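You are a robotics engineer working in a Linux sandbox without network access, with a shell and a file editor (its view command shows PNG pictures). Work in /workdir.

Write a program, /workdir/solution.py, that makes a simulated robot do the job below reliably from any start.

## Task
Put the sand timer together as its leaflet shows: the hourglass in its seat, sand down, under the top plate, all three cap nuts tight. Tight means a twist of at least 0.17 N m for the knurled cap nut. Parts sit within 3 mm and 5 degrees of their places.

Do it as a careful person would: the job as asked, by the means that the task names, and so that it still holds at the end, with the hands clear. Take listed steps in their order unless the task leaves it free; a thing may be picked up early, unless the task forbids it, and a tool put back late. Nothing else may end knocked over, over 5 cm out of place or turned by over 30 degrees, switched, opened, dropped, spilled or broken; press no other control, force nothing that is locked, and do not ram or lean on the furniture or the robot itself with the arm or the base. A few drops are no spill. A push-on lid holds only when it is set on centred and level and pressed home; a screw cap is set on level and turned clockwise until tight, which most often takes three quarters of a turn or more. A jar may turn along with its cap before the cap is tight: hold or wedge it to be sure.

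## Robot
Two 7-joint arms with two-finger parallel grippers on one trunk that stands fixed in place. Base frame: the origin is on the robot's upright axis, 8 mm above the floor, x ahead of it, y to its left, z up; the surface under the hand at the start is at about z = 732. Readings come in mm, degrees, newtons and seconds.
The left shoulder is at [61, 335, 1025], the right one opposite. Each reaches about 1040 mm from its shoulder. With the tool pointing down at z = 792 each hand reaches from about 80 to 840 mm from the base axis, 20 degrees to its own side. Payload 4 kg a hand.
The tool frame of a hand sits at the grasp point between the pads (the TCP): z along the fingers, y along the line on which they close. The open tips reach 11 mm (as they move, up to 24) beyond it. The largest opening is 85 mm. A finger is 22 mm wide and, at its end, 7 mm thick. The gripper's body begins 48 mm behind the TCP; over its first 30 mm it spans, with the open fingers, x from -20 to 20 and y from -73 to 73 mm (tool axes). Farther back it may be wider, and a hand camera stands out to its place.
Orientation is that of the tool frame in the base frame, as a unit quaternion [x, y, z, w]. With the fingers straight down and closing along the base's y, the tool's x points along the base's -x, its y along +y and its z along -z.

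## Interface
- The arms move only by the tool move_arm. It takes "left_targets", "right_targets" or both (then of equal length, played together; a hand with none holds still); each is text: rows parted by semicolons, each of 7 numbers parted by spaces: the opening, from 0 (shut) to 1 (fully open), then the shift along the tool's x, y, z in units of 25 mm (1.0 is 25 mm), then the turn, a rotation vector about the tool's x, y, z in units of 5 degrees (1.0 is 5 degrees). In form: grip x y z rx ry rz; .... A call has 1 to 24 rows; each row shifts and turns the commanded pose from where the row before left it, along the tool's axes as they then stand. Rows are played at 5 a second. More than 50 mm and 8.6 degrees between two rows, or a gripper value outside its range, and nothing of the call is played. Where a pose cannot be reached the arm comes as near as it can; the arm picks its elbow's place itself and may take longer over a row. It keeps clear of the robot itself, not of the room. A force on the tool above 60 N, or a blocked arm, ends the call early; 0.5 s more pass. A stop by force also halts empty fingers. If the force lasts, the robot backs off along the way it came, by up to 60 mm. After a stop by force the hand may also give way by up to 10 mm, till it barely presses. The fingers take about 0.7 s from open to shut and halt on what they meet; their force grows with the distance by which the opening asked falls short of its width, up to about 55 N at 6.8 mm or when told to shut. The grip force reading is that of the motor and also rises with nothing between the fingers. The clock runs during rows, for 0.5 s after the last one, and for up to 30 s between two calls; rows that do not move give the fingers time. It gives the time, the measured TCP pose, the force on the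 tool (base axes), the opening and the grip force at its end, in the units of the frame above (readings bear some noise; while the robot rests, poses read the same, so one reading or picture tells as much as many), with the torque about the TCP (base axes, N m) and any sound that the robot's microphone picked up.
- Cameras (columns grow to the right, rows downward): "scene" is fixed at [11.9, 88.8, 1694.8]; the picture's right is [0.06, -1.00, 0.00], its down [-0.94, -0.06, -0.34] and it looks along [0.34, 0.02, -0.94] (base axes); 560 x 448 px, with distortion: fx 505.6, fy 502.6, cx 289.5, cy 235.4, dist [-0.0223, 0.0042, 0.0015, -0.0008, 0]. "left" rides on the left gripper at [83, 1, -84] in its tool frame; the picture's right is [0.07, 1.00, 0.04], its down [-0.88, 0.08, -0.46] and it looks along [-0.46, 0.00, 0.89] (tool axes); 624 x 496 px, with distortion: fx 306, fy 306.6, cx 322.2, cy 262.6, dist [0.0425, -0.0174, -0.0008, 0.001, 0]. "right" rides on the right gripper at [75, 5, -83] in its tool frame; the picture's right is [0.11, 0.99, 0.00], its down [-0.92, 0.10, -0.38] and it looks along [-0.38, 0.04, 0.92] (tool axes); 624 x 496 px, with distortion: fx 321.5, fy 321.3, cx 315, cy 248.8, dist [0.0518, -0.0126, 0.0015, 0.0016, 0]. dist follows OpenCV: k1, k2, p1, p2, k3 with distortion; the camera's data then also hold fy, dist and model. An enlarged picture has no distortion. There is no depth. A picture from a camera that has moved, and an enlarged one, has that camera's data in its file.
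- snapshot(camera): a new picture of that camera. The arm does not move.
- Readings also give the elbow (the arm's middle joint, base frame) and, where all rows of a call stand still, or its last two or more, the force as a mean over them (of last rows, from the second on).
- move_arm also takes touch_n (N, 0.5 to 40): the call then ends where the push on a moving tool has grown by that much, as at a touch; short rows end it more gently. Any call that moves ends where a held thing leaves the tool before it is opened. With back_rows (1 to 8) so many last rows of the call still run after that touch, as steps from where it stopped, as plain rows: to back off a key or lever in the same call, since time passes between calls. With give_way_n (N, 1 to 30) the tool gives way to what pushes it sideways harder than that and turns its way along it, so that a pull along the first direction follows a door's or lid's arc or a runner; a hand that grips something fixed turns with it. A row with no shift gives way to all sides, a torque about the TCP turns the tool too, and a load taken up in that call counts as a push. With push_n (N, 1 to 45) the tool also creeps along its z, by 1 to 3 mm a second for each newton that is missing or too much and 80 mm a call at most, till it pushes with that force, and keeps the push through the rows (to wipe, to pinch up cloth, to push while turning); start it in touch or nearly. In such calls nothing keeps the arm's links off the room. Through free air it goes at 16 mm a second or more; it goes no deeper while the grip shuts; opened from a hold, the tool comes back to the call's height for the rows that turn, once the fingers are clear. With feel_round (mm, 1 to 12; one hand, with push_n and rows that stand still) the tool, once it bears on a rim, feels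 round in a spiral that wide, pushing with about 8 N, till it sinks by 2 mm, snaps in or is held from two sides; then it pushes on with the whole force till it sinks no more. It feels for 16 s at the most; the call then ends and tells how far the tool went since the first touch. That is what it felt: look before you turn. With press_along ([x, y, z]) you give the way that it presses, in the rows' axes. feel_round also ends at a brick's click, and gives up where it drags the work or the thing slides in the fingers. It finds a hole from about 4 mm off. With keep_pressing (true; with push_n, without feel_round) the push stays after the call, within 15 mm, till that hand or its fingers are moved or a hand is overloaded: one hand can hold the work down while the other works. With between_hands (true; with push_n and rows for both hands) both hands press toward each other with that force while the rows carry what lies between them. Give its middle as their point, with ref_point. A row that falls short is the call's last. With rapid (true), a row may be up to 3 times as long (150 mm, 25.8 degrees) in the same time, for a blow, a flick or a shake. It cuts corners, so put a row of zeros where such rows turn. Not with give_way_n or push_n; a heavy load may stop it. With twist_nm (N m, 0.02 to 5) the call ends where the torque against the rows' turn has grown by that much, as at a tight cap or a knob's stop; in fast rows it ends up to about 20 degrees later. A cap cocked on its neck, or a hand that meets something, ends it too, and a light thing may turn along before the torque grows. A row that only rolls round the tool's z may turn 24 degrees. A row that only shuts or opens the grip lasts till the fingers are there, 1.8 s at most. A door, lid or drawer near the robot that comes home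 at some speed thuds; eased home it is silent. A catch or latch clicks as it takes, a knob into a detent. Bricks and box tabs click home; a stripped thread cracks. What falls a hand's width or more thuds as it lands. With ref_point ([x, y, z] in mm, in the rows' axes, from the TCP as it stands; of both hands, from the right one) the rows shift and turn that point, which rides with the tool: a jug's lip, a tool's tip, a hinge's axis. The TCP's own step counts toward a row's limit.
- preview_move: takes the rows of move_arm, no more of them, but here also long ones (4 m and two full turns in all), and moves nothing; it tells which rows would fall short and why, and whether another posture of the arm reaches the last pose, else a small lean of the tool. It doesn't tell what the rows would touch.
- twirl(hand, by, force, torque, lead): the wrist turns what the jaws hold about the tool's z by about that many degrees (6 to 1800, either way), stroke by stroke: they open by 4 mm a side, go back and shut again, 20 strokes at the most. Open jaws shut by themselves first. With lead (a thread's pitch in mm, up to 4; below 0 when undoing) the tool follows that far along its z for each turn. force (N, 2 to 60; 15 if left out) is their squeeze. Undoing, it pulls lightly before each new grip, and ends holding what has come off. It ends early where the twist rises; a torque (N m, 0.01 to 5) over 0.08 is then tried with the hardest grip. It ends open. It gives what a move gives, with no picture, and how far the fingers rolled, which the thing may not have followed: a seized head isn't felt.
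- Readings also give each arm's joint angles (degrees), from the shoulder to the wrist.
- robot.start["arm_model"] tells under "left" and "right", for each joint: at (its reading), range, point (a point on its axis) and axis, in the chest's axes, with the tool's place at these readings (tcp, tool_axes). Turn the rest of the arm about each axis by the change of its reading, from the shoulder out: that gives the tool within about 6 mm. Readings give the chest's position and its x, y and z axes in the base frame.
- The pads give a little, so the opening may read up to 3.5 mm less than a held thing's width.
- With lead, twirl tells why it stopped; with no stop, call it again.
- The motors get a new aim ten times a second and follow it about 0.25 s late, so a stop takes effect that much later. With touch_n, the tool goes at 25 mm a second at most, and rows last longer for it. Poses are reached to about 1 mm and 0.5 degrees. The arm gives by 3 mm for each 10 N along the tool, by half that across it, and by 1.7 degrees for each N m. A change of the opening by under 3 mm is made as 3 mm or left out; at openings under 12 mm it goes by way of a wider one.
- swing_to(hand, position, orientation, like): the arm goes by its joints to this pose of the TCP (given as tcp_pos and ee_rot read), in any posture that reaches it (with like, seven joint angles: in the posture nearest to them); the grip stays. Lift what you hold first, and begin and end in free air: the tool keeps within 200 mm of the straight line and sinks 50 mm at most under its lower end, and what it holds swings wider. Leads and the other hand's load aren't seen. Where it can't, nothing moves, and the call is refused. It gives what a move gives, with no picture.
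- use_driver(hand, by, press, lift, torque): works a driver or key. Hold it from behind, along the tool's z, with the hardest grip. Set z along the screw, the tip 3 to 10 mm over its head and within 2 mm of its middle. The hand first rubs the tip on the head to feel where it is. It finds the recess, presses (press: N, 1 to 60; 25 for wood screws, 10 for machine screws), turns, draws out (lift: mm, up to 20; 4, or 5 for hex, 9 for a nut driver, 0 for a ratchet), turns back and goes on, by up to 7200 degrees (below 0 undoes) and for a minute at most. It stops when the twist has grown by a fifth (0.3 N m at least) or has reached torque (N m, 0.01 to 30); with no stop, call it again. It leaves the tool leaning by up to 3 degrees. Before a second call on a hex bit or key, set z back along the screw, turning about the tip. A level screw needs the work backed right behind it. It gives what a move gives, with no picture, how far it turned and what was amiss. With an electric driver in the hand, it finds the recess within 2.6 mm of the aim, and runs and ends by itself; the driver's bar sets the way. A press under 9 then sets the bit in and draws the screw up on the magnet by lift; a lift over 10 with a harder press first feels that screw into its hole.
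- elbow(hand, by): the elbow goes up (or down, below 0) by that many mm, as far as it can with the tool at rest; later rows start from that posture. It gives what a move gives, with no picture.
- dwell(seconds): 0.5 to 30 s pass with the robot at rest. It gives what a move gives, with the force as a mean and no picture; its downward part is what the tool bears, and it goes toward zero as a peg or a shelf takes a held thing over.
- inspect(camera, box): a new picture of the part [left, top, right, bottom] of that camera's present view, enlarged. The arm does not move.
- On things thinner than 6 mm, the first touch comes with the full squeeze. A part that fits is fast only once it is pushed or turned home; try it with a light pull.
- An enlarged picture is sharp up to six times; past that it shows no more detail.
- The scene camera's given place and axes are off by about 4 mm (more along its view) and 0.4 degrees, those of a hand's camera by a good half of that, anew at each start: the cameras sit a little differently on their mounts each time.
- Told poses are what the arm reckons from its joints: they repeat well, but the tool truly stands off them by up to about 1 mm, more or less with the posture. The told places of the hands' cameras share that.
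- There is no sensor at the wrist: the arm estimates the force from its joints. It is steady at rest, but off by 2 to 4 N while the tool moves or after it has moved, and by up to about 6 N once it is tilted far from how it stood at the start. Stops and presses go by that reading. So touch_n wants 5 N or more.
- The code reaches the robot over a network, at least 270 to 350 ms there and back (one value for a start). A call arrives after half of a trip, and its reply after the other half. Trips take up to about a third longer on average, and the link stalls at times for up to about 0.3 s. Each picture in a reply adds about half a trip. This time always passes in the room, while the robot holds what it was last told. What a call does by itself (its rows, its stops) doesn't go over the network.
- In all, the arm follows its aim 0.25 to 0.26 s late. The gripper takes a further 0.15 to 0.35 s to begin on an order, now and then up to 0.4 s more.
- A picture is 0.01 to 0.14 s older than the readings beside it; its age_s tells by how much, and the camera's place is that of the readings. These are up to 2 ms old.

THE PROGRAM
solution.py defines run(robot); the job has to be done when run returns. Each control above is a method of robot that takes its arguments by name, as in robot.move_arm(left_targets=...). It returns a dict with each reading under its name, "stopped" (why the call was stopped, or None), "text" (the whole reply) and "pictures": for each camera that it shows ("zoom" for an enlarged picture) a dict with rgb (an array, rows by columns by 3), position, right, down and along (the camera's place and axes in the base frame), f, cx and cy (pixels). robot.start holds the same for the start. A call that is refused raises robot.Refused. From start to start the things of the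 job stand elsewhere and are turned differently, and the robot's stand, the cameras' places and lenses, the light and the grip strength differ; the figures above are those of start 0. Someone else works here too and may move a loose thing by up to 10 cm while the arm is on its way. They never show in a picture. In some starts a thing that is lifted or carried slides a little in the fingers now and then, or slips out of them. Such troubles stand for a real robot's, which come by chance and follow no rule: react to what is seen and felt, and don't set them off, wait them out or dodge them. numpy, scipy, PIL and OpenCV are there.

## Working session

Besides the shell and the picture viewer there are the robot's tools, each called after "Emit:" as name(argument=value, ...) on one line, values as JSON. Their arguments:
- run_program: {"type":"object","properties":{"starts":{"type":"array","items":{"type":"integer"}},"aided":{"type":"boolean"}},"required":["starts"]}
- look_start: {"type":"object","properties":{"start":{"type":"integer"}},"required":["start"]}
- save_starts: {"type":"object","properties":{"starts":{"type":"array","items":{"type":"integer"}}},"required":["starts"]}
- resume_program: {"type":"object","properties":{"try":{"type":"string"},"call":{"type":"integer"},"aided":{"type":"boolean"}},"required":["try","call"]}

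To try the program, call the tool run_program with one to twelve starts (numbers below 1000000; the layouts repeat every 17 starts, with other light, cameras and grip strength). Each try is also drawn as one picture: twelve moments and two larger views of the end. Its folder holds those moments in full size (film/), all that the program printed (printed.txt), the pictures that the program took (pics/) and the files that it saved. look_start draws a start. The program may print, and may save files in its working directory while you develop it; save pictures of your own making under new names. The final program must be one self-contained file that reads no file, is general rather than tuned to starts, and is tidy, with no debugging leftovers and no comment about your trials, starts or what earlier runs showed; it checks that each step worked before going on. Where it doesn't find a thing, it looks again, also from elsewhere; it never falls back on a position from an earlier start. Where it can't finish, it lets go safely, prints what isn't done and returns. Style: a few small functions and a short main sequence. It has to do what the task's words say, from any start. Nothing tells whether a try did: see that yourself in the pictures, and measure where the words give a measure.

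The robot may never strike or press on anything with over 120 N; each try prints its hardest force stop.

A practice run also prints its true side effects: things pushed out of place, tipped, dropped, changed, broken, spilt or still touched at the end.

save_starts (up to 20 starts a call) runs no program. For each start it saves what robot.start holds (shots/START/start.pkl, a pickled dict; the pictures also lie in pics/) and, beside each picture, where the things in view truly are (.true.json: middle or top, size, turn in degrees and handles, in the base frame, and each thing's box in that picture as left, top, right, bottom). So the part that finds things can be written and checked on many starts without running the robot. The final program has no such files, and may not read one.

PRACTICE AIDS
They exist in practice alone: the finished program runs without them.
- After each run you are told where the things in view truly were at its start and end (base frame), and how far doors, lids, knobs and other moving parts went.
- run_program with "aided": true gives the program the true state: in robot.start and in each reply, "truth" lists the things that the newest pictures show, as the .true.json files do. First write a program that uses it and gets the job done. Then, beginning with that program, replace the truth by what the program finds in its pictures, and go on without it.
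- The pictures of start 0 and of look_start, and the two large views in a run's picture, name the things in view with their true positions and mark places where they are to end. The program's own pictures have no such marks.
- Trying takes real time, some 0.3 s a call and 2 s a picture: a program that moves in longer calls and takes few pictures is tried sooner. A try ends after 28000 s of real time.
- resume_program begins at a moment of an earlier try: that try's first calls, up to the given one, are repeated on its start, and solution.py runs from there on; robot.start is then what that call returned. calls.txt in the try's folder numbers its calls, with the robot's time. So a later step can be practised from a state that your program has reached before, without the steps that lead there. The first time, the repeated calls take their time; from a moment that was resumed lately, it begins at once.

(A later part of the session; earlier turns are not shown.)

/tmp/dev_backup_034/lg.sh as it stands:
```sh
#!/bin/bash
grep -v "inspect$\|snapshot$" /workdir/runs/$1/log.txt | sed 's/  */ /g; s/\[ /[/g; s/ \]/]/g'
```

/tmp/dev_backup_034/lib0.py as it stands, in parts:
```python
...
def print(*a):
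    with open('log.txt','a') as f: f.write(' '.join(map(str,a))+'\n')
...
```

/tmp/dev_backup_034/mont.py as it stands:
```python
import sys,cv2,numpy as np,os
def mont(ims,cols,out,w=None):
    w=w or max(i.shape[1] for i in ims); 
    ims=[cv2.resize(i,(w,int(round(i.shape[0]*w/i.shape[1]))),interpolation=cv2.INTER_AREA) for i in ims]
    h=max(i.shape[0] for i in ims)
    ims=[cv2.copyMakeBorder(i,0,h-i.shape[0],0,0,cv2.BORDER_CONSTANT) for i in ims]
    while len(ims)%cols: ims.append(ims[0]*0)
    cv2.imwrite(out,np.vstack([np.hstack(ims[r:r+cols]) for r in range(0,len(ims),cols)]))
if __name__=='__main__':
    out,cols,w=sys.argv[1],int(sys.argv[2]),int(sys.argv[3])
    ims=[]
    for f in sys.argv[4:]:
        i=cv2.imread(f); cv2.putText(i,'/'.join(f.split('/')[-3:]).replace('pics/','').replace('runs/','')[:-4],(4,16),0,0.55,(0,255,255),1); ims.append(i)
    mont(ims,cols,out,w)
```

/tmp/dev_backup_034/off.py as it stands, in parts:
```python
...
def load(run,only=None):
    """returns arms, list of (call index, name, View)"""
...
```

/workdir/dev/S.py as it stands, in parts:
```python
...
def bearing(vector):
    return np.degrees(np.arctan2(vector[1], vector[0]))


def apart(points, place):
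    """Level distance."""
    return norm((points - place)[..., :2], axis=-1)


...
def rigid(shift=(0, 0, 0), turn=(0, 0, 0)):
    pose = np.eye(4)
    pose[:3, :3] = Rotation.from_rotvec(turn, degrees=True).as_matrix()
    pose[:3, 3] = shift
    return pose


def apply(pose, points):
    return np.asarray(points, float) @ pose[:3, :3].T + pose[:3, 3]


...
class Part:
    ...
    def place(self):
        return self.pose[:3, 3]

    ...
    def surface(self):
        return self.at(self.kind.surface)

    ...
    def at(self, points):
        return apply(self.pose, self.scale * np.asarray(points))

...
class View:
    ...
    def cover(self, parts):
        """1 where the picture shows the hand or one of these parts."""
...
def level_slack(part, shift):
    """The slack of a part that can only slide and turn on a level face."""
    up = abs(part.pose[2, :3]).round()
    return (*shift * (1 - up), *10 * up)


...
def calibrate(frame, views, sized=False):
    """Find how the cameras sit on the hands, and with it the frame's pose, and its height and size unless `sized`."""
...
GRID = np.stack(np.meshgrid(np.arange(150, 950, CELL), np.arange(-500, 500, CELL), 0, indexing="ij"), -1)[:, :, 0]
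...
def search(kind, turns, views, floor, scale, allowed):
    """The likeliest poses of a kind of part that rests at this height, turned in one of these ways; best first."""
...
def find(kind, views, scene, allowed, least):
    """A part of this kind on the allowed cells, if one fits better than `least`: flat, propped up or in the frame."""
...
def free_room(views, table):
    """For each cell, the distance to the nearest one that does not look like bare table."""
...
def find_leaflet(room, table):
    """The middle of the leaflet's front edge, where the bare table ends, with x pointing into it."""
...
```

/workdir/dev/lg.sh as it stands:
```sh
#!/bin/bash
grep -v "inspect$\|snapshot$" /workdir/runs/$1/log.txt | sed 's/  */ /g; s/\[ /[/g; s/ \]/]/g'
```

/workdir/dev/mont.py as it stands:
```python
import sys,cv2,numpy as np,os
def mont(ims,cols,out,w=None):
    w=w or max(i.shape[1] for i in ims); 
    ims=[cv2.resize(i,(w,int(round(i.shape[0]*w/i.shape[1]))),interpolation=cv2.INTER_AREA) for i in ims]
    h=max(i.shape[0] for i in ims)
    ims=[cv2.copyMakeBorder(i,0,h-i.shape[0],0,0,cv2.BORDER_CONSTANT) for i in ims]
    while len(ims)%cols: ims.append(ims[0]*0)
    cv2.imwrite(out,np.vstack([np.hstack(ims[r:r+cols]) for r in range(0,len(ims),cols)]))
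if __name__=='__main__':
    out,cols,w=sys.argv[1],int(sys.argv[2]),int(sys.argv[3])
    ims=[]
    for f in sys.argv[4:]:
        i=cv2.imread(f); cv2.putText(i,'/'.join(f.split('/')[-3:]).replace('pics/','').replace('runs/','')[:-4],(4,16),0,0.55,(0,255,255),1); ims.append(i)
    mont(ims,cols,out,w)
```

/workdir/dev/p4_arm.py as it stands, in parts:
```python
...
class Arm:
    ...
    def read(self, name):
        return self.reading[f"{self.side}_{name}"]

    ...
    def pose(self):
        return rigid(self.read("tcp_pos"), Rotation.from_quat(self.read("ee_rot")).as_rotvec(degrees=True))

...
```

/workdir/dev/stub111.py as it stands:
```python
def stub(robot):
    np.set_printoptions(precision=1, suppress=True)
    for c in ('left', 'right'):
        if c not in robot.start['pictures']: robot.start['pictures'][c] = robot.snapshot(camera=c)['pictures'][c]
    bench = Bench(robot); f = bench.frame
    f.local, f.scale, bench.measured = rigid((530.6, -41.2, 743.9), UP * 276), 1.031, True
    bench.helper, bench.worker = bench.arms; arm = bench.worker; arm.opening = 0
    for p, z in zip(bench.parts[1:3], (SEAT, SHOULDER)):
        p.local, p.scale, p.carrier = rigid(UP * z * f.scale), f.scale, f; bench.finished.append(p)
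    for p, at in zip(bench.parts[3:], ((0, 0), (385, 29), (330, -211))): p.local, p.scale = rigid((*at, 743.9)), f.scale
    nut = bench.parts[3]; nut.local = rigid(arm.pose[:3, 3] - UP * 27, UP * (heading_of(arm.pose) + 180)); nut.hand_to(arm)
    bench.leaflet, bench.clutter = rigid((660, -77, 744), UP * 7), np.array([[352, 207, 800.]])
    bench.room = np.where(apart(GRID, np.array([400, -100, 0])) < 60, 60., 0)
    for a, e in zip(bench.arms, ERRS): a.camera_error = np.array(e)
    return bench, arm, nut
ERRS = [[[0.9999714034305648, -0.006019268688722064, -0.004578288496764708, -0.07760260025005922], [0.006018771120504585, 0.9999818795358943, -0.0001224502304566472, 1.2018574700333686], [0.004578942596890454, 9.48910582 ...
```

```bash
cd /workdir && cat dev/jv.py; echo ----; cat dev/replay.py; ls runs/043_start111/pics | grep png | tail -30 | tr '\n' ' '
```

```text
from off import *
def jarm(run,side):
    a=Fake(); a.side=side; a.camera_error=np.eye(4); a.width=40; a.pose=S.rigid((0,0,3000)); return a
def jview(run,n,arm,kind='zoom'):
    b='/workdir/runs/%s/pics/%03d_%s'%(run,n,kind); p=json.load(open(b+'.json')); p['rgb']=cv2.imread(b+'.png')[:,:,::-1]
    v=S.View(p,arm); v.tool=v.told@S.rigid((0,0,-3000)); 
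    def cover(parts):
        m=np.zeros(v.warmth.shape,np.uint8)
        for c in [q.at(c) for q in parts for c in q.kind.outlines]: cv2.fillConvexPoly(m,cv2.convexHull(v.project(c).round().astype(np.int32)),1)
        return m
    v.cover=cover; return v
def zooms(run): return sorted(int(os.path.basename(f).split('_')[0]) for f in glob.glob('/workdir/runs/%s/pics/*zoom.png'%run))
----
"""replay a run with its own solution.py; dump inputs of each fit -> fits.pkl"""
import pickle,glob,os,sys,cv2,numpy as np,types
def replay(run):
    d='/workdir/runs/'+run
    if os.path.exists(d+'/fits.pkl'): return pickle.load(open(d+'/fits.pkl','rb'))
    rec=pickle.load(open(d+'/rec.pkl','rb')); ims={}
    for f in sorted(glob.glob(d+'/pics/*.png')):
        im=cv2.imread(f)[:,:,::-1].copy(); ims[int(im.sum())]=im
    def fill(r):
        for c,p in r['pictures'].items(): p['rgb']=ims.get(p['rgb'],np.zeros((496,624,3),np.uint8))
        return r
    class R:
        class Refused(Exception): pass
        start=fill(rec[0][2]); i=0
        def __getattr__(s,n):
            def call(**kw):
                R.i+=1; assert rec[R.i][0]==n,(R.i,n,rec[R.i][0])
                if isinstance(rec[R.i][2],str): raise R.Refused(rec[R.i][2])
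                return fill(rec[R.i][2])
            return call
    M=types.ModuleType('M'); sys.modules['M']=M
    exec(open(d+'/solution.py').read().split('# ======== debugging')[0],M.__dict__)
    init=M.View.__init__
    def vi(s,*a): init(s,*a); s.call=R.i
    M.View.__init__=vi; out=[]; f0=M.fit
    def fit(part,views,scene,*a,**k):
        e=dict(kind=part.kind.name,held=isinstance(part.carrier,M.Arm),on=isinstance(part.carrier,M.Part),calls=[v.call for v in views],err={v.arm.side:v.arm.camera_error for v in views},args=a,kw=k,index=[p is part for p in scene].index(True),
               scene=[(p.kind.name,p.pose,p.scale,p.carrier is part) for p in scene])
        e['q']=f0(part,views,scene,*a,**k); e['after']=part.pose; out.append(e); return e['q']
    M.fit=fit; M.print=lambda *a:None
    try: M.run(R())
    except Exception as e: print(run,'replay ended',repr(e))
    pickle.dump(out,open(d+'/fits.pkl','wb')); return out
def cases(run):
    import off; S=off.S; F=replay(run); arms,V=off.load(run); V={v.call:v for v in V}
    K={k.name:k for k in (S.FRAME,S.HOURGLASS,S.PLATE,S.NUT)}
    for e in F:
        for s,er in e['err'].items(): arms[s].camera_error=er
        scene=[S.Part(K[n],p,s) for n,p,s,r in e['scene']]; part=scene[e['index']]
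        for p,x in zip(scene,e['scene']):
            if x[3]: p.hand_to(part)
        yield e,part,[V[c] for c in e['calls']],scene
if __name__=='__main__':
    for r in sys.argv[1:]: print(r,len(replay(r)))
318_left.png 320_left.png 322_left.png 324_left.png 331_right.png 333_right.png 335_right.png 337_right.png 339_zoom.png 340_zoom.png 353_left.png 355_left.png 357_left.png 359_left.png 366_right.png 368_right.png 370_right.png 372_right.png 374_zoom.png 375_zoom.png 388_left.png 390_left.png 392_left.png 394_left.png 400_right.png 402_right.png 404_right.png 406_right.png 409_zoom.png 410_zoom.png 
```

```bash
cd /workdir && cat dev/off.py dev/S.py | head -50; python3 -c "
import cv2,numpy as np
ims=[cv2.imread('runs/043_start111/pics/%s.png'%n) for n in ('320_left','322_left','333_right','335_right')]
cv2.imwrite('/tmp/a.png',np.vstack([np.hstack(ims[:2]),np.hstack(ims[2:])]))"
```

```text
import pickle,glob,os,sys,cv2,numpy as np,json
sys.path.insert(0,'/workdir/dev')
from mont import mont
from truth import truth
def build(parts=None):
    files=sorted(glob.glob('/workdir/dev/p[0-9]*.py'))
    src=''.join(open(f).read() for f in files)
    open('/workdir/dev/S.py','w').write(src)
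build()
import S
np.set_printoptions(precision=2, suppress=True, linewidth=200)
class Fake: pass
def load(run,only=None):
    """returns arms, list of (call index, name, View)"""
    run='/workdir/runs/'+run
    rec=pickle.load(open(run+'/rec.pkl','rb'))
    ims={}
    for f in sorted(glob.glob(run+'/pics/*.png')):
        if 'scene' in f: continue
        im=cv2.imread(f)[:,:,::-1].copy(); ims[int(im.sum())]=(im,f)
    def fill(r):
        for c,p in list(r['pictures'].items()):
            if c!='scene': p['rgb'],p['file']=ims.get(p['rgb'],(np.zeros((496,624,3),np.uint8),None))
    fill(rec[0][2]); rb=Fake(); rb.start=rec[0][2]
    arms={s:S.Arm(rb,s) for s in ('left','right')}; out=[]
    for i,(n,kw,r) in enumerate(rec[1:],1):
        if isinstance(r,str): continue
        if 't' in r:
            for a in arms.values(): a.reading=r
        if n in('snapshot','inspect') and (only is None or i in only):
            fill(r); p=r['pictures'].get('zoom') or r['pictures'][kw['camera']]
            v=S.View(p,arms[kw['camera']]); v.call=i; v.kind=n; v.file=p['file']; out.append(v)
    return arms,out
RUNS=['013_start0']+['014_start%d'%s for s in (18,19,21,22,24,25,26,28,30,31,32,33)]
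def start_of(run): return int(run.split('start')[1])
def bgr(v): return np.ascontiguousarray(np.clip(v.rgb,0,255).astype(np.uint8)[:,:,::-1])
def gt(r):
    s=start_of(r)%17; T={}
    for t in truth(s)+truth(s+17): T[(t['name'],tuple(np.round(np.array(t['centre'][:2])/8)))]=t
    out={'nut':[], 'leaflet':[]}
    for t in T.values():
        n=t['name']; c=np.array(t['centre'],float); z=t['foot_top_z'] if 'foot_top_z' in t else [0,0]; c[2]=z[0]
        if 'timer frame' in n: out['frame']=(c,t['yaw']+90,(z[1]-z[0])/158.5)
        elif n=='hourglass': out['hourglass']=(c,0)
        elif 'top plate' in n: out['plate']=(c-8*S.toward(t['yaw']+90),t['yaw']+90)
        elif 'cap nut' in n: out['nut'].append(c)
        elif 'leaflet' in n: out['leaflet'].append((c,t['yaw'],t['size']))
    return out
def draw(v,parts,scene=None,reach=1.2):
    im=bgr(v); cov=v.cover(scene or parts)
```

View /tmp/a.png

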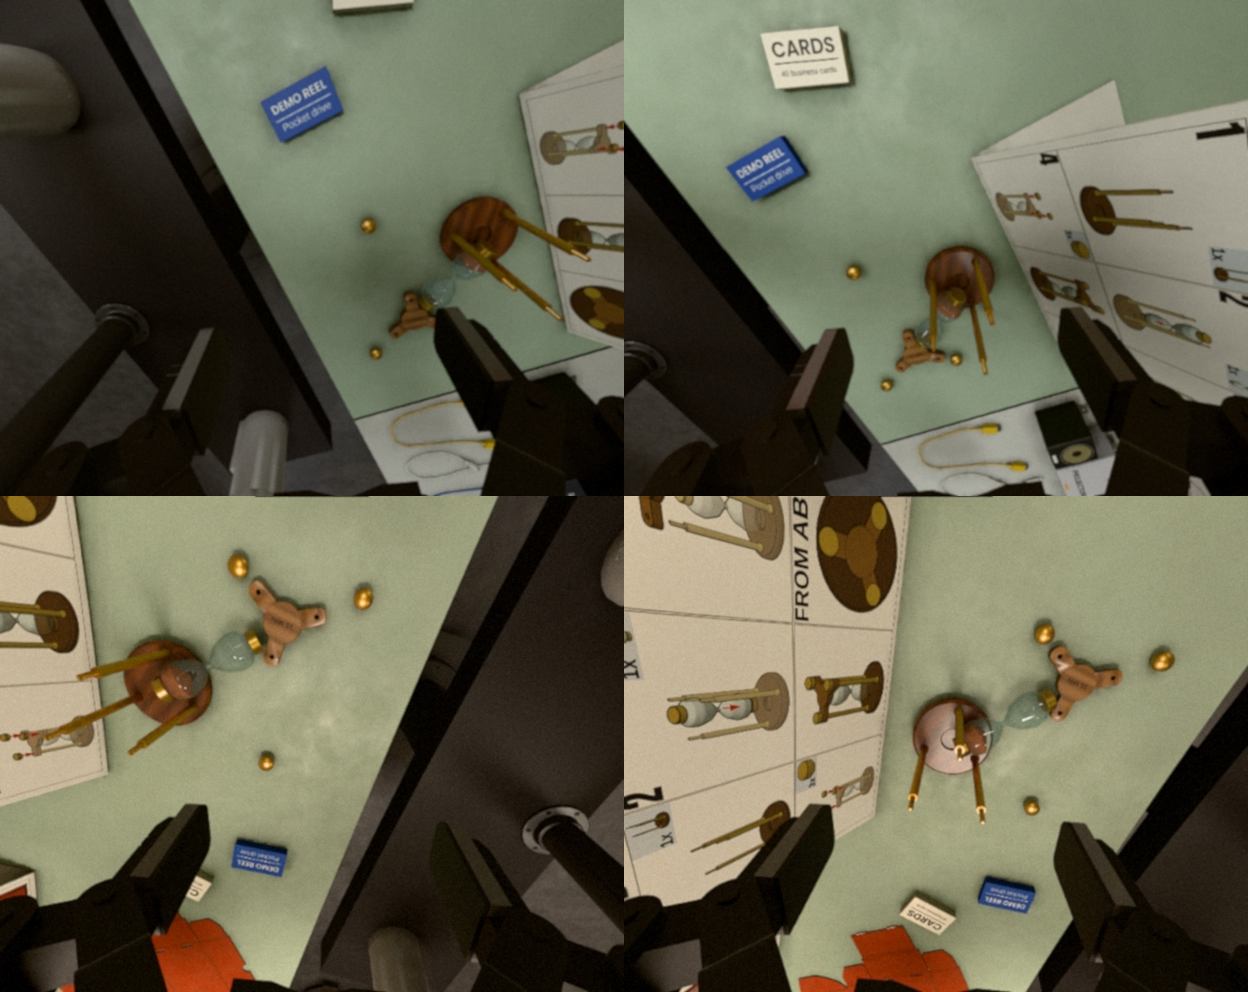

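```bash
cd /workdir/dev && cat > t27.py <<'EOF'
from off import *
exec(open('stub111.py').read().split('return bench, arm, nut')[1])
arms,V=load('043_start111')
for a,e in zip(arms.values(),ERRS): a.camera_error=np.array(e)
sn=[v for v in V if v.kind=='snapshot']; views=sn[8:16]
f=S.Part(S.FRAME,S.rigid((533.9,-39.8,743.9),S.UP*37.1),1.031)
pl=S.Part(S.PLATE,S.rigid((412.5,-158,743.9),S.UP*86.4),1.031)
f0=S.fit
def fit(p,*a,**k):
    m0,y0=p.middle,S.bearing(p.pose[:3,2]); q=f0(p,*a,**k)
    print('  %.2f'%q,m0,'%.0f'%y0,'->',p.middle,p.pose[:3,2]); return q
S.fit=fit
allowed=np.ones(S.GRID.shape[:2],bool)&(S.GRID[...,0]<640)
from scipy.spatial import KDTree
al2=allowed&(KDTree(pl.surface[:, :2]).query(S.GRID[..., :2], distance_upper_bound=8)[0] > 8)
for sc,al in (([f,pl],al2),):
    print(len(sc)); S.find(S.HOURGLASS,views,sc,al,0.85)
print('painted out')
for v in views:
    m=cv2.dilate(v.cover([pl])-v.cover([]),np.ones((5,5),np.uint8))>0
    v.excess[m]=0; v.warmth[m]=0; v.solid[m&np.isfinite(v.solid)]=0
S.find(S.HOURGLASS,views,[f],allowed,0.85)
EOF
python3 t27.py
```

```text
2
  0.18 [502.5  412.5  810.91] 0 -> [498.38 414.42 810.91] [0. 0. 1.]
  0.10 [410.   462.5  810.91] 0 -> [412.24 465.26 810.91] [0. 0. 1.]
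  0.15 [550.   417.5  810.91] 0 -> [545.46 417.24 810.91] [0. 0. 1.]
  0.12 [435.   427.5  810.91] 0 -> [437.68 429.57 810.91] [0. 0. 1.]
  0.11 [465.   410.   810.91] 0 -> [465.11 414.19 810.91] [0. 0. 1.]
  0.68 [ 457.5  -122.5   766.58] 28 -> [ 457.64 -116.4   766.58] [0.82 0.57 0.  ]
  0.20 [ 365.   -130.    766.58] 156 -> [ 369.52 -127.56  766.58] [-0.88  0.47  0.  ]
  0.16 [ 417.5  -202.5   766.58] -84 -> [ 419.22 -205.81  766.58] [ 0.12 -0.99  0.  ]
  0.30 [ 615.   -117.5   766.58] -132 -> [ 615.88 -114.22  766.58] [-0.73 -0.68  0.  ]
  0.19 [ 400.   -200.    766.58] -108 -> [ 402.33 -197.89  766.58] [-0.29 -0.96  0.  ]
  0.23 [505.   -27.5  828.65] 0 -> [511.74 -29.17 823.93] [0. 0. 1.]
  0.45 [515.   -55.   828.65] 0 -> [512.41 -50.87 830.6 ] [0. 0. 1.]
  0.36 [562.5  -20.   828.65] 0 -> [556.93 -18.49 827.56] [0. 0. 1.]
  0.24 [550.   -35.   828.65] 0 -> [550.98 -35.17 823.14] [0. 0. 1.]
  0.24 [492.5  -17.5  828.65] 0 -> [488.9  -19.3  831.69] [0. 0. 1.]
  0.34 [ 372.5  -115.    774.58] 156 -> [ 377.97 -115.14  755.57] [-0.89  0.38 -0.24]
  0.37 [ 460.   -165.    774.58] -36 -> [ 464.73 -166.05  768.82] [ 0.81 -0.58  0.05]
  0.39 [432.5  -87.5  774.58] 76 -> [442.1  -90.82 755.25] [ 0.36  0.92 -0.16]
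  0.84 [457.5  -97.5  774.58] 44 -> [458.79 -95.14 772.8 ] [0.67 0.74 0.08]
  0.37 [ 470.   -147.5   774.58] -12 -> [ 468.53 -149.81  766.58] [ 0.97 -0.24 -0.01]
painted out
  0.18 [502.5  412.5  810.91] 0 -> [498.38 414.42 810.91] [0. 0. 1.]
  0.10 [410.   462.5  810.91] 0 -> [412.24 465.26 810.91] [0. 0. 1.]
  0.15 [550.   417.5  810.91] 0 -> [545.46 417.24 810.91] [0. 0. 1.]
  0.12 [435.   427.5  810.91] 0 -> [437.68 429.57 810.91] [0. 0. 1.]
  0.11 [465.   410.   810.91] 0 -> [465.11 414.19 810.91] [0. 0. 1.]
  0.30 [ 615.   -117.5   766.58] -132 -> [ 615.88 -114.22  766.58] [-0.73 -0.68  0.  ]
  0.31 [ 607.5  -102.5   766.58] -156 -> [ 604.7  -100.18  766.58] [-0.91 -0.42  0.  ]
  0.27 [ 627.5  -127.5   766.58] -116 -> [ 626.14 -122.31  766.58] [-0.48 -0.87  0.  ]
  0.15 [580.   372.5  766.58] -60 -> [573.3  367.64 766.58] [ 0.38 -0.92  0.  ]
  0.16 [ 622.5  -190.    766.58] 172 -> [ 624.5  -196.91  766.58] [-1.    0.09  0.  ]
  0.23 [505.   -27.5  828.65] 0 -> [511.7  -29.22 823.86] [0. 0. 1.]
  0.44 [515.   -55.   828.65] 0 -> [512.41 -50.98 830.49] [0. 0. 1.]
  0.36 [562.5  -20.   828.65] 0 -> [556.93 -18.49 827.56] [0. 0. 1.]
  0.24 [550.   -35.   828.65] 0 -> [550.98 -35.17 823.14] [0. 0. 1.]
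  0.23 [492.5  -17.5  828.65] 0 -> [488.93 -18.44 831.48] [0. 0. 1.]
  0.57 [602.5  -85.   774.58] -172 -> [603.71 -77.85 775.87] [-0.99 -0.05 -0.13]
  0.40 [ 605.   -105.    774.58] -156 -> [ 608.48 -110.    776.2 ] [-0.85 -0.51 -0.11]
  0.21 [577.5  372.5  774.58] -60 -> [577.2  371.55 787.12] [ 0.47 -0.84  0.26]
  0.21 [540.   345.   774.58] -44 -> [537.33 345.63 786.94] [ 0.66 -0.69  0.29]
  0.18 [592.5  447.5  774.58] 36 -> [588.08 444.24 762.01] [ 0.8   0.6  -0.07]
```

```bash
cd /workdir/dev && cat recheck.py; echo ---; cat drop.py; echo ---; grep -l "EXAM hourglass up 0" ../runs/*/log.txt | while read f; do echo $f; grep "EXAM hourglass up 0" $f | cut -c1-130 | head -3; done
```

```text
# ==== experiment: afterwards try each nut again with the asked twist, and log whether it turns
_install = install
def install(bench, part, put):
    _install(bench, part, put)
    if part is bench.nuts[-1]:
        for nut in bench.nuts:
            arm, holder = hold_frame(bench, nut)
            def yaws():
                return [(t['centre'], t['yaw']) for t in bench.robot.snapshot(camera=arm.side)['truth'] if 'nut' in t['name'] or 'frame' in t['name']]
            try: log('BEFORE', yaws())
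            except Exception as e: log('BEFORE', repr(e), bench.robot.snapshot(camera=arm.side)['truth'])
            pose = over(bench, arm, nut.at(NUT.grasps[0])); arm.opening = 34
            arm.creep(*[raised(pose, h) for h in (30, 18, 6, 0)])
            arm.reading = bench.robot.twirl(hand=arm.side, by=90, force=20, torque=0.17, lead=PITCH); arm.aim, arm.opening = arm.pose, 34
            arm.move(raised(pose, 60), step=10)
            try: log('AFTER', yaws())
            except Exception as e: log('AFTER', repr(e), bench.robot.snapshot(camera=arm.side)['truth'])
            let_go(bench, holder); park(bench, holder)
---

# ==== experiment: let each kind of part fall once or twice somewhere on its way, to exercise the recovery
_travel, LEFT = travel, {'hourglass': 1, 'top plate': 2, 'cap nut': 0}
def travel(bench, arm, goal):
    part = bench.load(arm); caller = traceback.extract_stack()[-2].name
    if part and LEFT[part.kind.name] and caller.startswith('put_'):
        LEFT[part.kind.name] -= 1
        rng = np.random.default_rng(int(abs(arm.pose[0, 3]) * 1000))
        path = arm.path(route(bench, arm, goal), 14); k = rng.integers(1, len(path))
        if part.kind is HOURGLASS: k = max(k, len(path) - 1 - k % 8)
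        for first in range(0, k, ROWS): arm.reading = arm.robot.move_arm(**arm.targets(path[first:min(first + ROWS, k) + 1]))
        arm.opening = arm.width + 6; tail = (path[k:k + 4] + [path[-1]] * 4)[:4]
        arm.reading = arm.robot.move_arm(**arm.targets(tail)); arm.aim = arm.pose; arm.opening = 0
        arm.reading = arm.robot.move_arm(**arm.targets([arm.aim] * 5))
        raise Trouble(f'TEST DROP of the {part.kind.name} at {k}/{len(path)} {arm.pose[:3, 3].round()}')
    _travel(bench, arm, goal)
_find_parts = find_parts
def find_parts(bench):
    _find_parts(bench)
    log('   FOUND', *[(p.kind.name[:3], p.middle.round().tolist(), p.pose[:3, 2].round(2).tolist()) if p not in bench.missing else 'MISSING' for p in bench.parts if p not in bench.finished])
    T = {}
    for n, kw, r in bench.robot.rec[-24:]:
        if n == 'snapshot':
            for t in r.get('truth', []):
                if t['name'] in ('hourglass', 'three-armed top plate', 'knurled cap nut', 'sand timer frame'): T[tuple(t['centre'])] = (t['name'][-5:], t['centre'], t.get('tilt'))
    log('   TRUTH', *T.values())
_install = install
def install(bench, part, put):
    if part.kind is not NUT: _install(bench, part, put)
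---
../runs/023_start38/log.txt
   EXAM hourglass up 0 [365.97  61.48 762.5 ] axis [-0.26  0.97  0.  ] 0.87 0.00 0.00 0.00 0.00 0.34 0.20 0.02 0.00 0.00 0.06 0.86
   EXAM hourglass up 0 [ 349.51 -100.7   762.5 ] axis [-0.85  0.53  0.  ] 0.79 0.00 0.04 0.00 0.00 0.00 0.04 0.50 0.01 0.01 0.00 0
../runs/026_start10/log.txt
   EXAM hourglass up 0 [574.39 -63.31 762.61] axis [-0.35 -0.94  0.  ] 0.77 0.02 0.02 0.02 0.74 0.13 0.01 0.00 0.01 0.05 0.17 0.08
   EXAM hourglass up 0 [450.34 -78.41 762.61] axis [-0.8  0.6  0. ] 0.86 0.08 0.03 0.01 0.00 0.04 0.04 0.49 0.01 0.00 0.00 0.01 0.
../runs/026_start12/log.txt
   EXAM hourglass up 0 [605.79  73.39 768.59] axis [0.31 0.95 0.  ] 0.78 0.03 0.25 0.10 0.34 0.15 0.02 0.03 0.02 0.08 0.44 0.14 0.
   EXAM hourglass up 0 [606.13  74.68 768.59] axis [0.31 0.95 0.  ] 0.77 0.04 0.02 0.17 0.35 0.14 0.00 0.03 0.16 0.12 0.44 0.14 0.
../runs/026_start14/log.txt
   EXAM hourglass up 0 [347.85  53.21 772.81] axis [-0.89  0.46  0.  ] 0.78 0.00 0.12 0.02 0.00 0.02 0.01 0.48 0.01 0.02 0.00 0.02
   EXAM hourglass up 0 [350.04 -98.79 772.81] axis [-0.33  0.94  0.  ] 0.80 0.00 0.02 0.00 0.01 0.07 0.15 0.04 0.03 0.00 0.01 0.12
../runs/027_start10/log.txt
   EXAM hourglass up 0 [571.76 -43.63 762.62] axis [-0.12 -0.99  0.  ] 0.86 0.03 0.00 0.01 0.07 0.86 0.03 0.02 0.00 0.01 0.15 0.52
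../runs/035_start80/log.txt
   EXAM hourglass up 0 [524.15 101.04 769.37] axis [-0.21  0.98  0.  ] 0.09 0.02 0.00 0.08 0.00 0.12 0.00 0.00 0.01 0.01 0.02 0.21
../runs/035_start82/log.txt
   EXAM hourglass up 0 [367.22 -27.73 770.72] axis [-0.54 -0.84  0.  ] 0.26 0.00 0.01 0.01 0.27 0.01 0.00 0.00 0.00 0.01 0.05 0.01
   EXAM hourglass up 0 [414.51  63.01 770.72] axis [0.39 0.92 0.  ] 0.10 0.01 0.00 0.12 0.05 0.06 0.00 0.00 0.00 0.03 0.12 0.02 0.
```

```bash
cd /workdir/dev && grep -h "TEST DROP of the hourglass\|TRUTH" ../runs/02[5-9]_*/log.txt ../runs/03[0-3]_*/log.txt 2>/dev/null | grep -o "TEST DROP of the hourglass.*\|('glass', [^)]*)" | uniq | head -40; cat > t28.py <<'EOF'
exec(open('t27.py').read().split("for sc,al in")[0])
def lying(step,dip): return [S.rigid(turn=S.UP*yaw)@S.rigid(turn=(0,-90-dip,0)) for yaw in range(0,360,step)]
for dip in (12,-12):
  for sc,al in (([f],allowed),([f,pl],al2)):
    print(dip,len(sc))
    for t in S.search(S.HOURGLASS,lying(8,dip),views,743.9,1.031,al&(S.apart(S.GRID,f.place)<110)):
        S.fit(t,views,[*sc,t],np.add(S.level_slack(t,5),(8,0,0,0,12,0)),6)
EOF
python3 t28.py
```

```text
('glass', [441.0, -32.0, 805.0], 0)
TEST DROP of the hourglass at 9/26 [436.  49. 933.].
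('glass', [442.0, 41.0, 805.0], 0)
('glass', [510.0, 89.0, 818.0], 0)
('glass', [607.0, -18.0, 793.0], 0)
TEST DROP of the hourglass at 8/22 [ 581. -102.  918.].
('glass', [582.0, -104.0, 793.0], 0)
('glass', [582.0, -105.0, 793.0], 0)
('glass', [527.0, -164.0, 805.0], 0)
('glass', [527.0, -161.0, 805.0], 0)
('glass', [541.0, -360.0, 812.0], 0)
TEST DROP of the hourglass at 4/23 [ 501. -294.  936.].
('glass', [500.0, -291.0, 812.0], 0)
('glass', [501.0, -291.0, 812.0], 0)
('glass', [501.0, -293.0, 812.0], 0)
('glass', [443.0, -186.0, 824.0], 0)
('glass', [442.0, -186.0, 824.0], 0)
('glass', [315.0, -240.0, 813.0], 0)
TEST DROP of the hourglass at 6/22 [ 430. -104.  951.].
('glass', [423.0, -112.0, 813.0], 0)
('glass', [515.0, -144.0, 827.0], 0)
('glass', [441.0, -32.0, 805.0], 0)
TEST DROP of the hourglass at 20/27 [528.  58. 931.].
('glass', [575.0, -63.0, 762.0], 89)
('glass', [510.0, 90.0, 818.0], 0)
('glass', [555.0, 46.0, 771.0], 104)
('glass', [554.0, 46.0, 771.0], 104)
('glass', [531.0, 55.0, 814.0], 0)
TEST DROP of the hourglass at 16/20 [542. -47. 947.].
('glass', [606.0, 73.0, 768.0], 90)
('glass', [607.0, 74.0, 768.0], 90)
('glass', [394.0, 16.0, 820.0], 0)
TEST DROP of the hourglass at 15/20 [515. -19. 958.].
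('glass', [348.0, 53.0, 772.0], 89)
('glass', [528.0, -25.0, 834.0], 0)
('glass', [541.0, -360.0, 812.0], 0)
TEST DROP of the hourglass at 22/23 [ 444. -185.  937.].
('glass', [441.0, -185.0, 824.0], 0)
('glass', [439.0, -182.0, 824.0], 0)
('glass', [441.0, -32.0, 805.0], 0)
12 1
  0.46 [ 610.   -100.    773.59] -156 -> [ 608.31 -103.65  767.2 ] [-0.88 -0.37 -0.3 ]
  0.54 [607.5  -80.   773.59] 180 -> [605.57 -75.91 768.11] [-0.97  0.02 -0.24]
  0.47 [450.   -92.5  773.59] 52 -> [453.96 -93.81 768.77] [ 0.65  0.73 -0.19]
  0.57 [612.5  -55.   773.59] 140 -> [613.2  -53.57 773.58] [-0.79  0.59 -0.16]
  0.43 [635.   -40.   773.59] 108 -> [641.31 -36.82 769.26] [-0.16  0.97 -0.21]
12 2
  0.46 [ 610.   -100.    773.59] -156 -> [ 608.31 -103.65  767.2 ] [-0.88 -0.37 -0.3 ]
  0.54 [607.5  -80.   773.59] 180 -> [605.57 -75.91 768.11] [-0.97  0.02 -0.24]
  0.75 [450.   -92.5  773.59] 52 -> [455.14 -96.66 765.09] [ 0.64  0.76 -0.13]
  0.57 [612.5  -55.   773.59] 140 -> [613.2  -53.57 773.58] [-0.79  0.59 -0.16]
  0.43 [635.   -40.   773.59] 108 -> [641.31 -36.82 769.26] [-0.16  0.97 -0.21]
-12 1
  0.34 [ 610.   -100.    773.59] -156 -> [ 611.55 -103.81  778.9 ] [-0.83 -0.47  0.29]
  0.51 [605.   -82.5  773.59] 180 -> [598.39 -81.67 771.96] [-1.   -0.02  0.08]
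  0.51 [610.   -65.   773.59] 156 -> [608.91 -59.93 775.9 ] [-0.88  0.46  0.13]
  0.51 [610.   -47.5  773.59] 140 -> [610.51 -53.64 775.42] [-0.82  0.55  0.13]
  0.57 [ 460.   -100.    773.59] 36 -> [462.2  -99.81 778.08] [0.77 0.61 0.19]
-12 2
  0.34 [ 610.   -100.    773.59] -156 -> [ 611.55 -103.81  778.9 ] [-0.83 -0.47  0.29]
  0.51 [605.   -82.5  773.59] 180 -> [598.39 -81.67 771.96] [-1.   -0.02  0.08]
  0.51 [610.   -65.   773.59] 156 -> [608.91 -59.93 775.9 ] [-0.88  0.46  0.13]
  0.51 [610.   -47.5  773.59] 140 -> [610.51 -53.64 775.42] [-0.82  0.55  0.13]
  0.82 [ 460.   -100.    773.59] 36 -> [463.36 -98.84 778.07] [0.75 0.62 0.22]
```

```bash
cd /workdir/dev && cat > t28.py <<'EOF'
exec(open('t27.py').read().split("for sc,al in")[0])
def lying(step,dip): return [S.rigid(turn=S.UP*yaw)@S.rigid(turn=(0,-90-dip,0)) for yaw in range(0,360,step)]
def go(f,views,sc,al,dip):
    turns=lying(8,dip); print(dip,len(sc))
    zone=np.array([S.apart(S.GRID-np.sign(dip)*40*t[:3,2],f.place)<50 for t in turns])
    for t in S.search(S.HOURGLASS,turns,views,f.place[2],f.scale,al&zone):
        S.fit(t,views,[*sc,t],np.add(S.level_slack(t,5),(4,0,0,0,4,0)),6)
for sc,al in (([f],allowed),([f,pl],al2)): go(f,views,sc,al,14)
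arms,V=load('026_start10'); sn=[v for v in V if v.kind=='snapshot']; print([v.call for v in sn])
EOF
python3 t28.py; ./lg.sh 026_start10 | grep "CAL\|PRINT\|FOUND\|TRUTH\|FIT frame 8" | cut -c1-200 | tail -22
```

```text
 FOUND ('fra', [510.0, 90.0, 820.0], [0.0, 0.0, 1.0]) ('cap', [430.0, -60.0, 749.0], [0.0, 0.0, 1.0]) MISSING MISSING
 TRUTH ('frame', [510.0, 90.0, 820.0], 0) ('glass', [554.0, 46.0, 771.0], 104) ('plate', [506.0, 83.0, 884.0], 0) ('p nut', [490.0, 124.0, 903.0], 0) ('p nut', [430.0, -60.0, 749.0], 0) ('p nut', [498
PRINT Trouble: the cap nut is not where it was expected.
 FIT frame 8 q0.95 d [-0. 2.06 0.] [0. 0. 0.13] at [510. 89.56 740.8] 0.1 s0.991
 FOUND ('fra', [510.0, 90.0, 820.0], [0.0, 0.0, 1.0]) ('cap', [350.0, 20.0, 749.0], [0.0, 0.0, 1.0]) MISSING MISSING
 TRUTH ('frame', [510.0, 90.0, 820.0], 0) ('glass', [554.0, 46.0, 771.0], 104) ('plate', [506.0, 83.0, 884.0], 0) ('p nut', [490.0, 124.0, 903.0], 0) ('p nut', [351.0, 20.0, 749.0], 0) ('p nut', [498.
 FOUND ('fra', [510.0, 90.0, 820.0], [0.0, 0.0, 1.0]) ('cap', [351.0, 20.0, 749.0], [0.0, 0.0, 1.0]) MISSING MISSING
 TRUTH ('frame', [510.0, 90.0, 820.0], 0) ('glass', [554.0, 46.0, 771.0], 104) ('plate', [506.0, 83.0, 884.0], 0) ('p nut', [490.0, 124.0, 903.0], 0) ('p nut', [351.0, 20.0, 749.0], 0) ('p nut', [498.
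PRINT Trouble: the cap nut is not where it was expected.
 FIT frame 8 q0.95 d [-0.08 -0.24 0.] [0. 0. 0.11] at [509.92 89.76 740.8] 0.1 s0.991
 FOUND ('fra', [510.0, 90.0, 820.0], [0.0, 0.0, 1.0]) ('cap', [431.0, -60.0, 749.0], [0.0, 0.0, 1.0]) MISSING MISSING
 TRUTH ('frame', [510.0, 90.0, 820.0], 0) ('glass', [554.0, 46.0, 771.0], 104) ('plate', [506.0, 83.0, 884.0], 0) ('p nut', [490.0, 124.0, 903.0], 0) ('p nut', [431.0, -61.0, 749.0], 0) ('p nut', [498
 FOUND ('fra', [510.0, 90.0, 820.0], [0.0, 0.0, 1.0]) ('cap', [431.0, -60.0, 749.0], [0.0, 0.0, 1.0]) MISSING MISSING
 TRUTH ('frame', [510.0, 90.0, 820.0], 0) ('glass', [554.0, 46.0, 771.0], 104) ('plate', [506.0, 83.0, 884.0], 0) ('p nut', [490.0, 124.0, 903.0], 0) ('p nut', [431.0, -61.0, 749.0], 0) ('p nut', [498
PRINT Trouble: the cap nut is not where it was expected.
 FIT frame 8 q0.95 d [-0.03 -0.45 0.] [0. 0. 0.07] at [509.97 89.55 740.8] 0.1 s0.991
 FOUND ('fra', [510.0, 90.0, 820.0], [0.0, 0.0, 1.0]) ('cap', [350.0, 19.0, 749.0], [0.0, 0.0, 1.0]) MISSING MISSING
 TRUTH ('frame', [510.0, 90.0, 820.0], 0) ('glass', [554.0, 46.0, 771.0], 104) ('plate', [506.0, 83.0, 884.0], 0) ('p nut', [490.0, 124.0, 903.0], 0) ('p nut', [351.0, 19.0, 749.0], 0) ('p nut', [498.
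 FOUND ('fra', [510.0, 90.0, 820.0], [0.0, 0.0, 1.0]) ('cap', [350.0, 20.0, 749.0], [0.0, 0.0, 1.0]) MISSING MISSING
 TRUTH ('frame', [510.0, 90.0, 820.0], 0) ('glass', [554.0, 46.0, 771.0], 104) ('plate', [506.0, 83.0, 884.0], 0) ('p nut', [490.0, 124.0, 903.0], 0) ('p nut', [351.0, 19.0, 749.0], 0) ('p nut', [498.
PRINT Trouble: the cap nut is not where it was expected.
PRINT Not done: fit and tighten nut 1, fit and tighten nut 2, fit and tighten nut 3.bash: 11445 Killed                     python3 t28.py
```

```bash
cd /workdir/dev && sed -i '$d' t28.py && python3 t28.py; ./lg.sh 026_start10 | grep "CAL" | cut -c1-160; grep "snapshot$" ../runs/026_start10/log.txt | awk '{print $1}' | head -64 | tr '\n' ' '; echo;  ./lg.sh 026_start10 | grep "TRUTH" | cut -c1-140 | head -8
```

```text
14 1
  0.44 [600.   -55.   774.64] -28 -> [601.79 -54.25 775.63] [ 0.88 -0.43 -0.2 ]
  0.57 [470.   -87.5  774.64] -148 -> [468.77 -88.32 769.92] [-0.83 -0.5  -0.23]
  0.44 [597.5  -72.5  774.64] -12 -> [596.26 -72.66 779.19] [ 0.96 -0.21 -0.18]
  0.49 [590.     7.5  774.64] 52 -> [588.06   9.3  771.86] [ 0.61  0.76 -0.22]
  0.44 [602.5  -37.5  774.64] -36 -> [600.27 -35.38 783.48] [ 0.81 -0.57 -0.14]
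14 2
  0.44 [600.   -55.   774.64] -28 -> [601.79 -54.25 775.63] [ 0.88 -0.43 -0.2 ]
  0.76 [470.   -87.5  774.64] -148 -> [473.81 -85.84 777.85] [-0.79 -0.59 -0.14]
  0.44 [597.5  -72.5  774.64] -12 -> [596.26 -72.66 779.19] [ 0.96 -0.21 -0.18]
  0.49 [590.     7.5  774.64] 52 -> [588.06   9.3  771.86] [ 0.61  0.76 -0.22]
  0.44 [602.5  -37.5  774.64] -36 -> [600.27 -35.38 783.48] [ 0.81 -0.57 -0.14]
 CAL [509.15 89.11 739.2] -0.2 s0.978 [-0.23 0.66 -0.98] [-0.1 -0.03 -0.05]
 CAL [510. 89.54 741.37] -0.2 s0.982 [0.02 0.96 2.77] [0. 0.15 -0.1]
 CAL [510.04 89.52 740.8] -0.1 s0.991 [-0.73 1. -2.75] [-0.16 -0.1 -0.06]
8 10 12 14 20 22 24 26 88 90 92 94 100 102 104 106 217 219 221 223 229 231 233 235 267 269 271 273 279 281 283 285 337 339 341 343 349 351 353 355 492 494 496 498 504 506 508 510 542 544 546 548 554 556 558 560 566 568 570 572 578 580 582 584 
 TRUTH ('frame', [510.0, 90.0, 820.0], 0) ('glass', [441.0, -32.0, 805.0], 0) ('plate', [337.0, -121.0, 747.0], 0) ('p nut', [458.0, 282.0, 
 TRUTH ('frame', [510.0, 90.0, 820.0], 0) ('glass', [575.0, -63.0, 762.0], 89) ('plate', [337.0, -121.0, 747.0], 0) ('p nut', [458.0, 282.0,
 TRUTH ('frame', [510.0, 90.0, 820.0], 0) ('glass', [510.0, 90.0, 818.0], 0) ('plate', [321.0, -38.0, 747.0], 0) ('p nut', [458.0, 282.0, 74
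 TRUTH ('frame', [510.0, 90.0, 820.0], 0) ('glass', [510.0, 90.0, 818.0], 0) ('plate', [413.0, 117.0, 753.0], 13) ('p nut', [458.0, 282.0, 7
 TRUTH ('frame', [510.0, 90.0, 820.0], 0) ('glass', [555.0, 46.0, 771.0], 104) ('plate', [429.0, 164.0, 747.0], 180) ('p nut', [458.0, 282.0
 TRUTH ('frame', [510.0, 90.0, 820.0], 0) ('glass', [555.0, 46.0, 771.0], 104) ('plate', [506.0, 83.0, 884.0], 0) ('p nut', [458.0, 282.0, 7
 TRUTH ('frame', [510.0, 90.0, 820.0], 0) ('glass', [555.0, 46.0, 771.0], 104) ('plate', [506.0, 82.0, 884.0], 0) ('p nut', [458.0, 282.0, 7
 TRUTH ('frame', [510.0, 90.0, 820.0], 0) ('glass', [555.0, 46.0, 771.0], 104) ('plate', [506.0, 82.0, 884.0], 0) ('p nut', [458.0, 282.0, 7
```

```bash
cd /workdir/dev && cat > t29.py <<'EOF'
from off import *
f0=S.fit
def fit(p,*a,**k):
    m0,y0=p.middle,S.bearing(p.pose[:3,2]); q=f0(p,*a,**k)
    if q>0.5: print('  %.2f'%q,m0,'%.0f'%y0,'->',p.middle,p.pose[:3,2],'cap',p.at(S.UP*124))
    return q
S.fit=fit
def lying(step,dip): return [S.rigid(turn=S.UP*yaw)@S.rigid(turn=(0,-90-dip,0)) for yaw in range(0,360,step)]
arms,V=load('026_start10',only={337,339,341,343,349,351,353,355})
arms['left'].camera_error=S.rigid((-0.73,1.,-2.75),(-0.16,-0.1,-0.06))
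f=S.Part(S.FRAME,S.rigid((510,89.5,740.8),S.UP*0),0.991)
S.calibrate(f,V,sized=True)
room=S.free_room(V,740.8); lf=S.find_leaflet(room,740.8)
depth, along, _ = np.moveaxis(S.apply(S.inv(lf), S.GRID), -1, 0); al=(abs(along)>215)|(depth<0)
print('old'); S.find(S.HOURGLASS,V,[f],al,0.85)
turns=lying(8,14)
for name,zone in (('radial',np.array([S.apart(S.GRID-40*t[:3,2],f.place)<50 for t in turns])),('ring',S.apart(S.GRID,f.place)<90),('all',True)):
    print(name)
    for t in S.search(S.HOURGLASS,turns,V,f.place[2],f.scale,al&zone):
        S.fit(t,V,[f,t],np.add(S.level_slack(t,5),(0,0,0,0,0,0)),6)
EOF
python3 t29.py
```

```text
old
  0.54 [497.5  122.5  822.26] 0 -> [497.34 119.65 818.86] [0. 0. 1.] cap [497.34 119.65 877.33]
radial
  1.00 [557.5   47.5  770.35] -52 -> [554.33  45.24 770.39] [ 0.64 -0.73 -0.24] cap [592.04   2.84 756.27]
  0.89 [547.5   35.   770.35] -36 -> [548.38  39.61 770.84] [ 0.75 -0.62 -0.24] cap [592.     3.32 756.73]
  0.55 [497.5  105.   770.35] 156 -> [494.02 105.14 769.54] [-0.87  0.44 -0.24] cap [443.31 130.58 755.41]
  0.59 [490.    90.   770.35] 140 -> [490.42  93.37 769.89] [-0.77  0.59 -0.24] cap [445.19 127.63 755.76]
  0.62 [490.   137.5  770.35] 124 -> [488.23 139.03 769.78] [-0.48  0.84 -0.24] cap [459.97 188.23 755.67]
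ring
  1.00 [557.5   47.5  770.35] -52 -> [554.33  45.24 770.39] [ 0.64 -0.73 -0.24] cap [592.04   2.84 756.27]
  0.89 [547.5   35.   770.35] -36 -> [548.38  39.61 770.84] [ 0.75 -0.62 -0.24] cap [592.     3.32 756.73]
  0.55 [497.5  105.   770.35] 156 -> [494.02 105.14 769.54] [-0.87  0.44 -0.24] cap [443.31 130.58 755.41]
  0.59 [490.    90.   770.35] 140 -> [490.42  93.37 769.89] [-0.77  0.59 -0.24] cap [445.19 127.63 755.76]
  0.62 [490.   137.5  770.35] 124 -> [488.23 139.03 769.78] [-0.48  0.84 -0.24] cap [459.97 188.23 755.67]
all
  1.00 [557.5   47.5  770.35] -52 -> [554.33  45.24 770.39] [ 0.64 -0.73 -0.24] cap [592.04   2.84 756.27]
  0.89 [547.5   35.   770.35] -36 -> [548.38  39.61 770.84] [ 0.75 -0.62 -0.24] cap [592.     3.32 756.73]
  0.55 [497.5  105.   770.35] 156 -> [494.02 105.14 769.54] [-0.87  0.44 -0.24] cap [443.31 130.58 755.41]
  0.59 [490.    90.   770.35] 140 -> [490.42  93.37 769.89] [-0.77  0.59 -0.24] cap [445.19 127.63 755.76]
```

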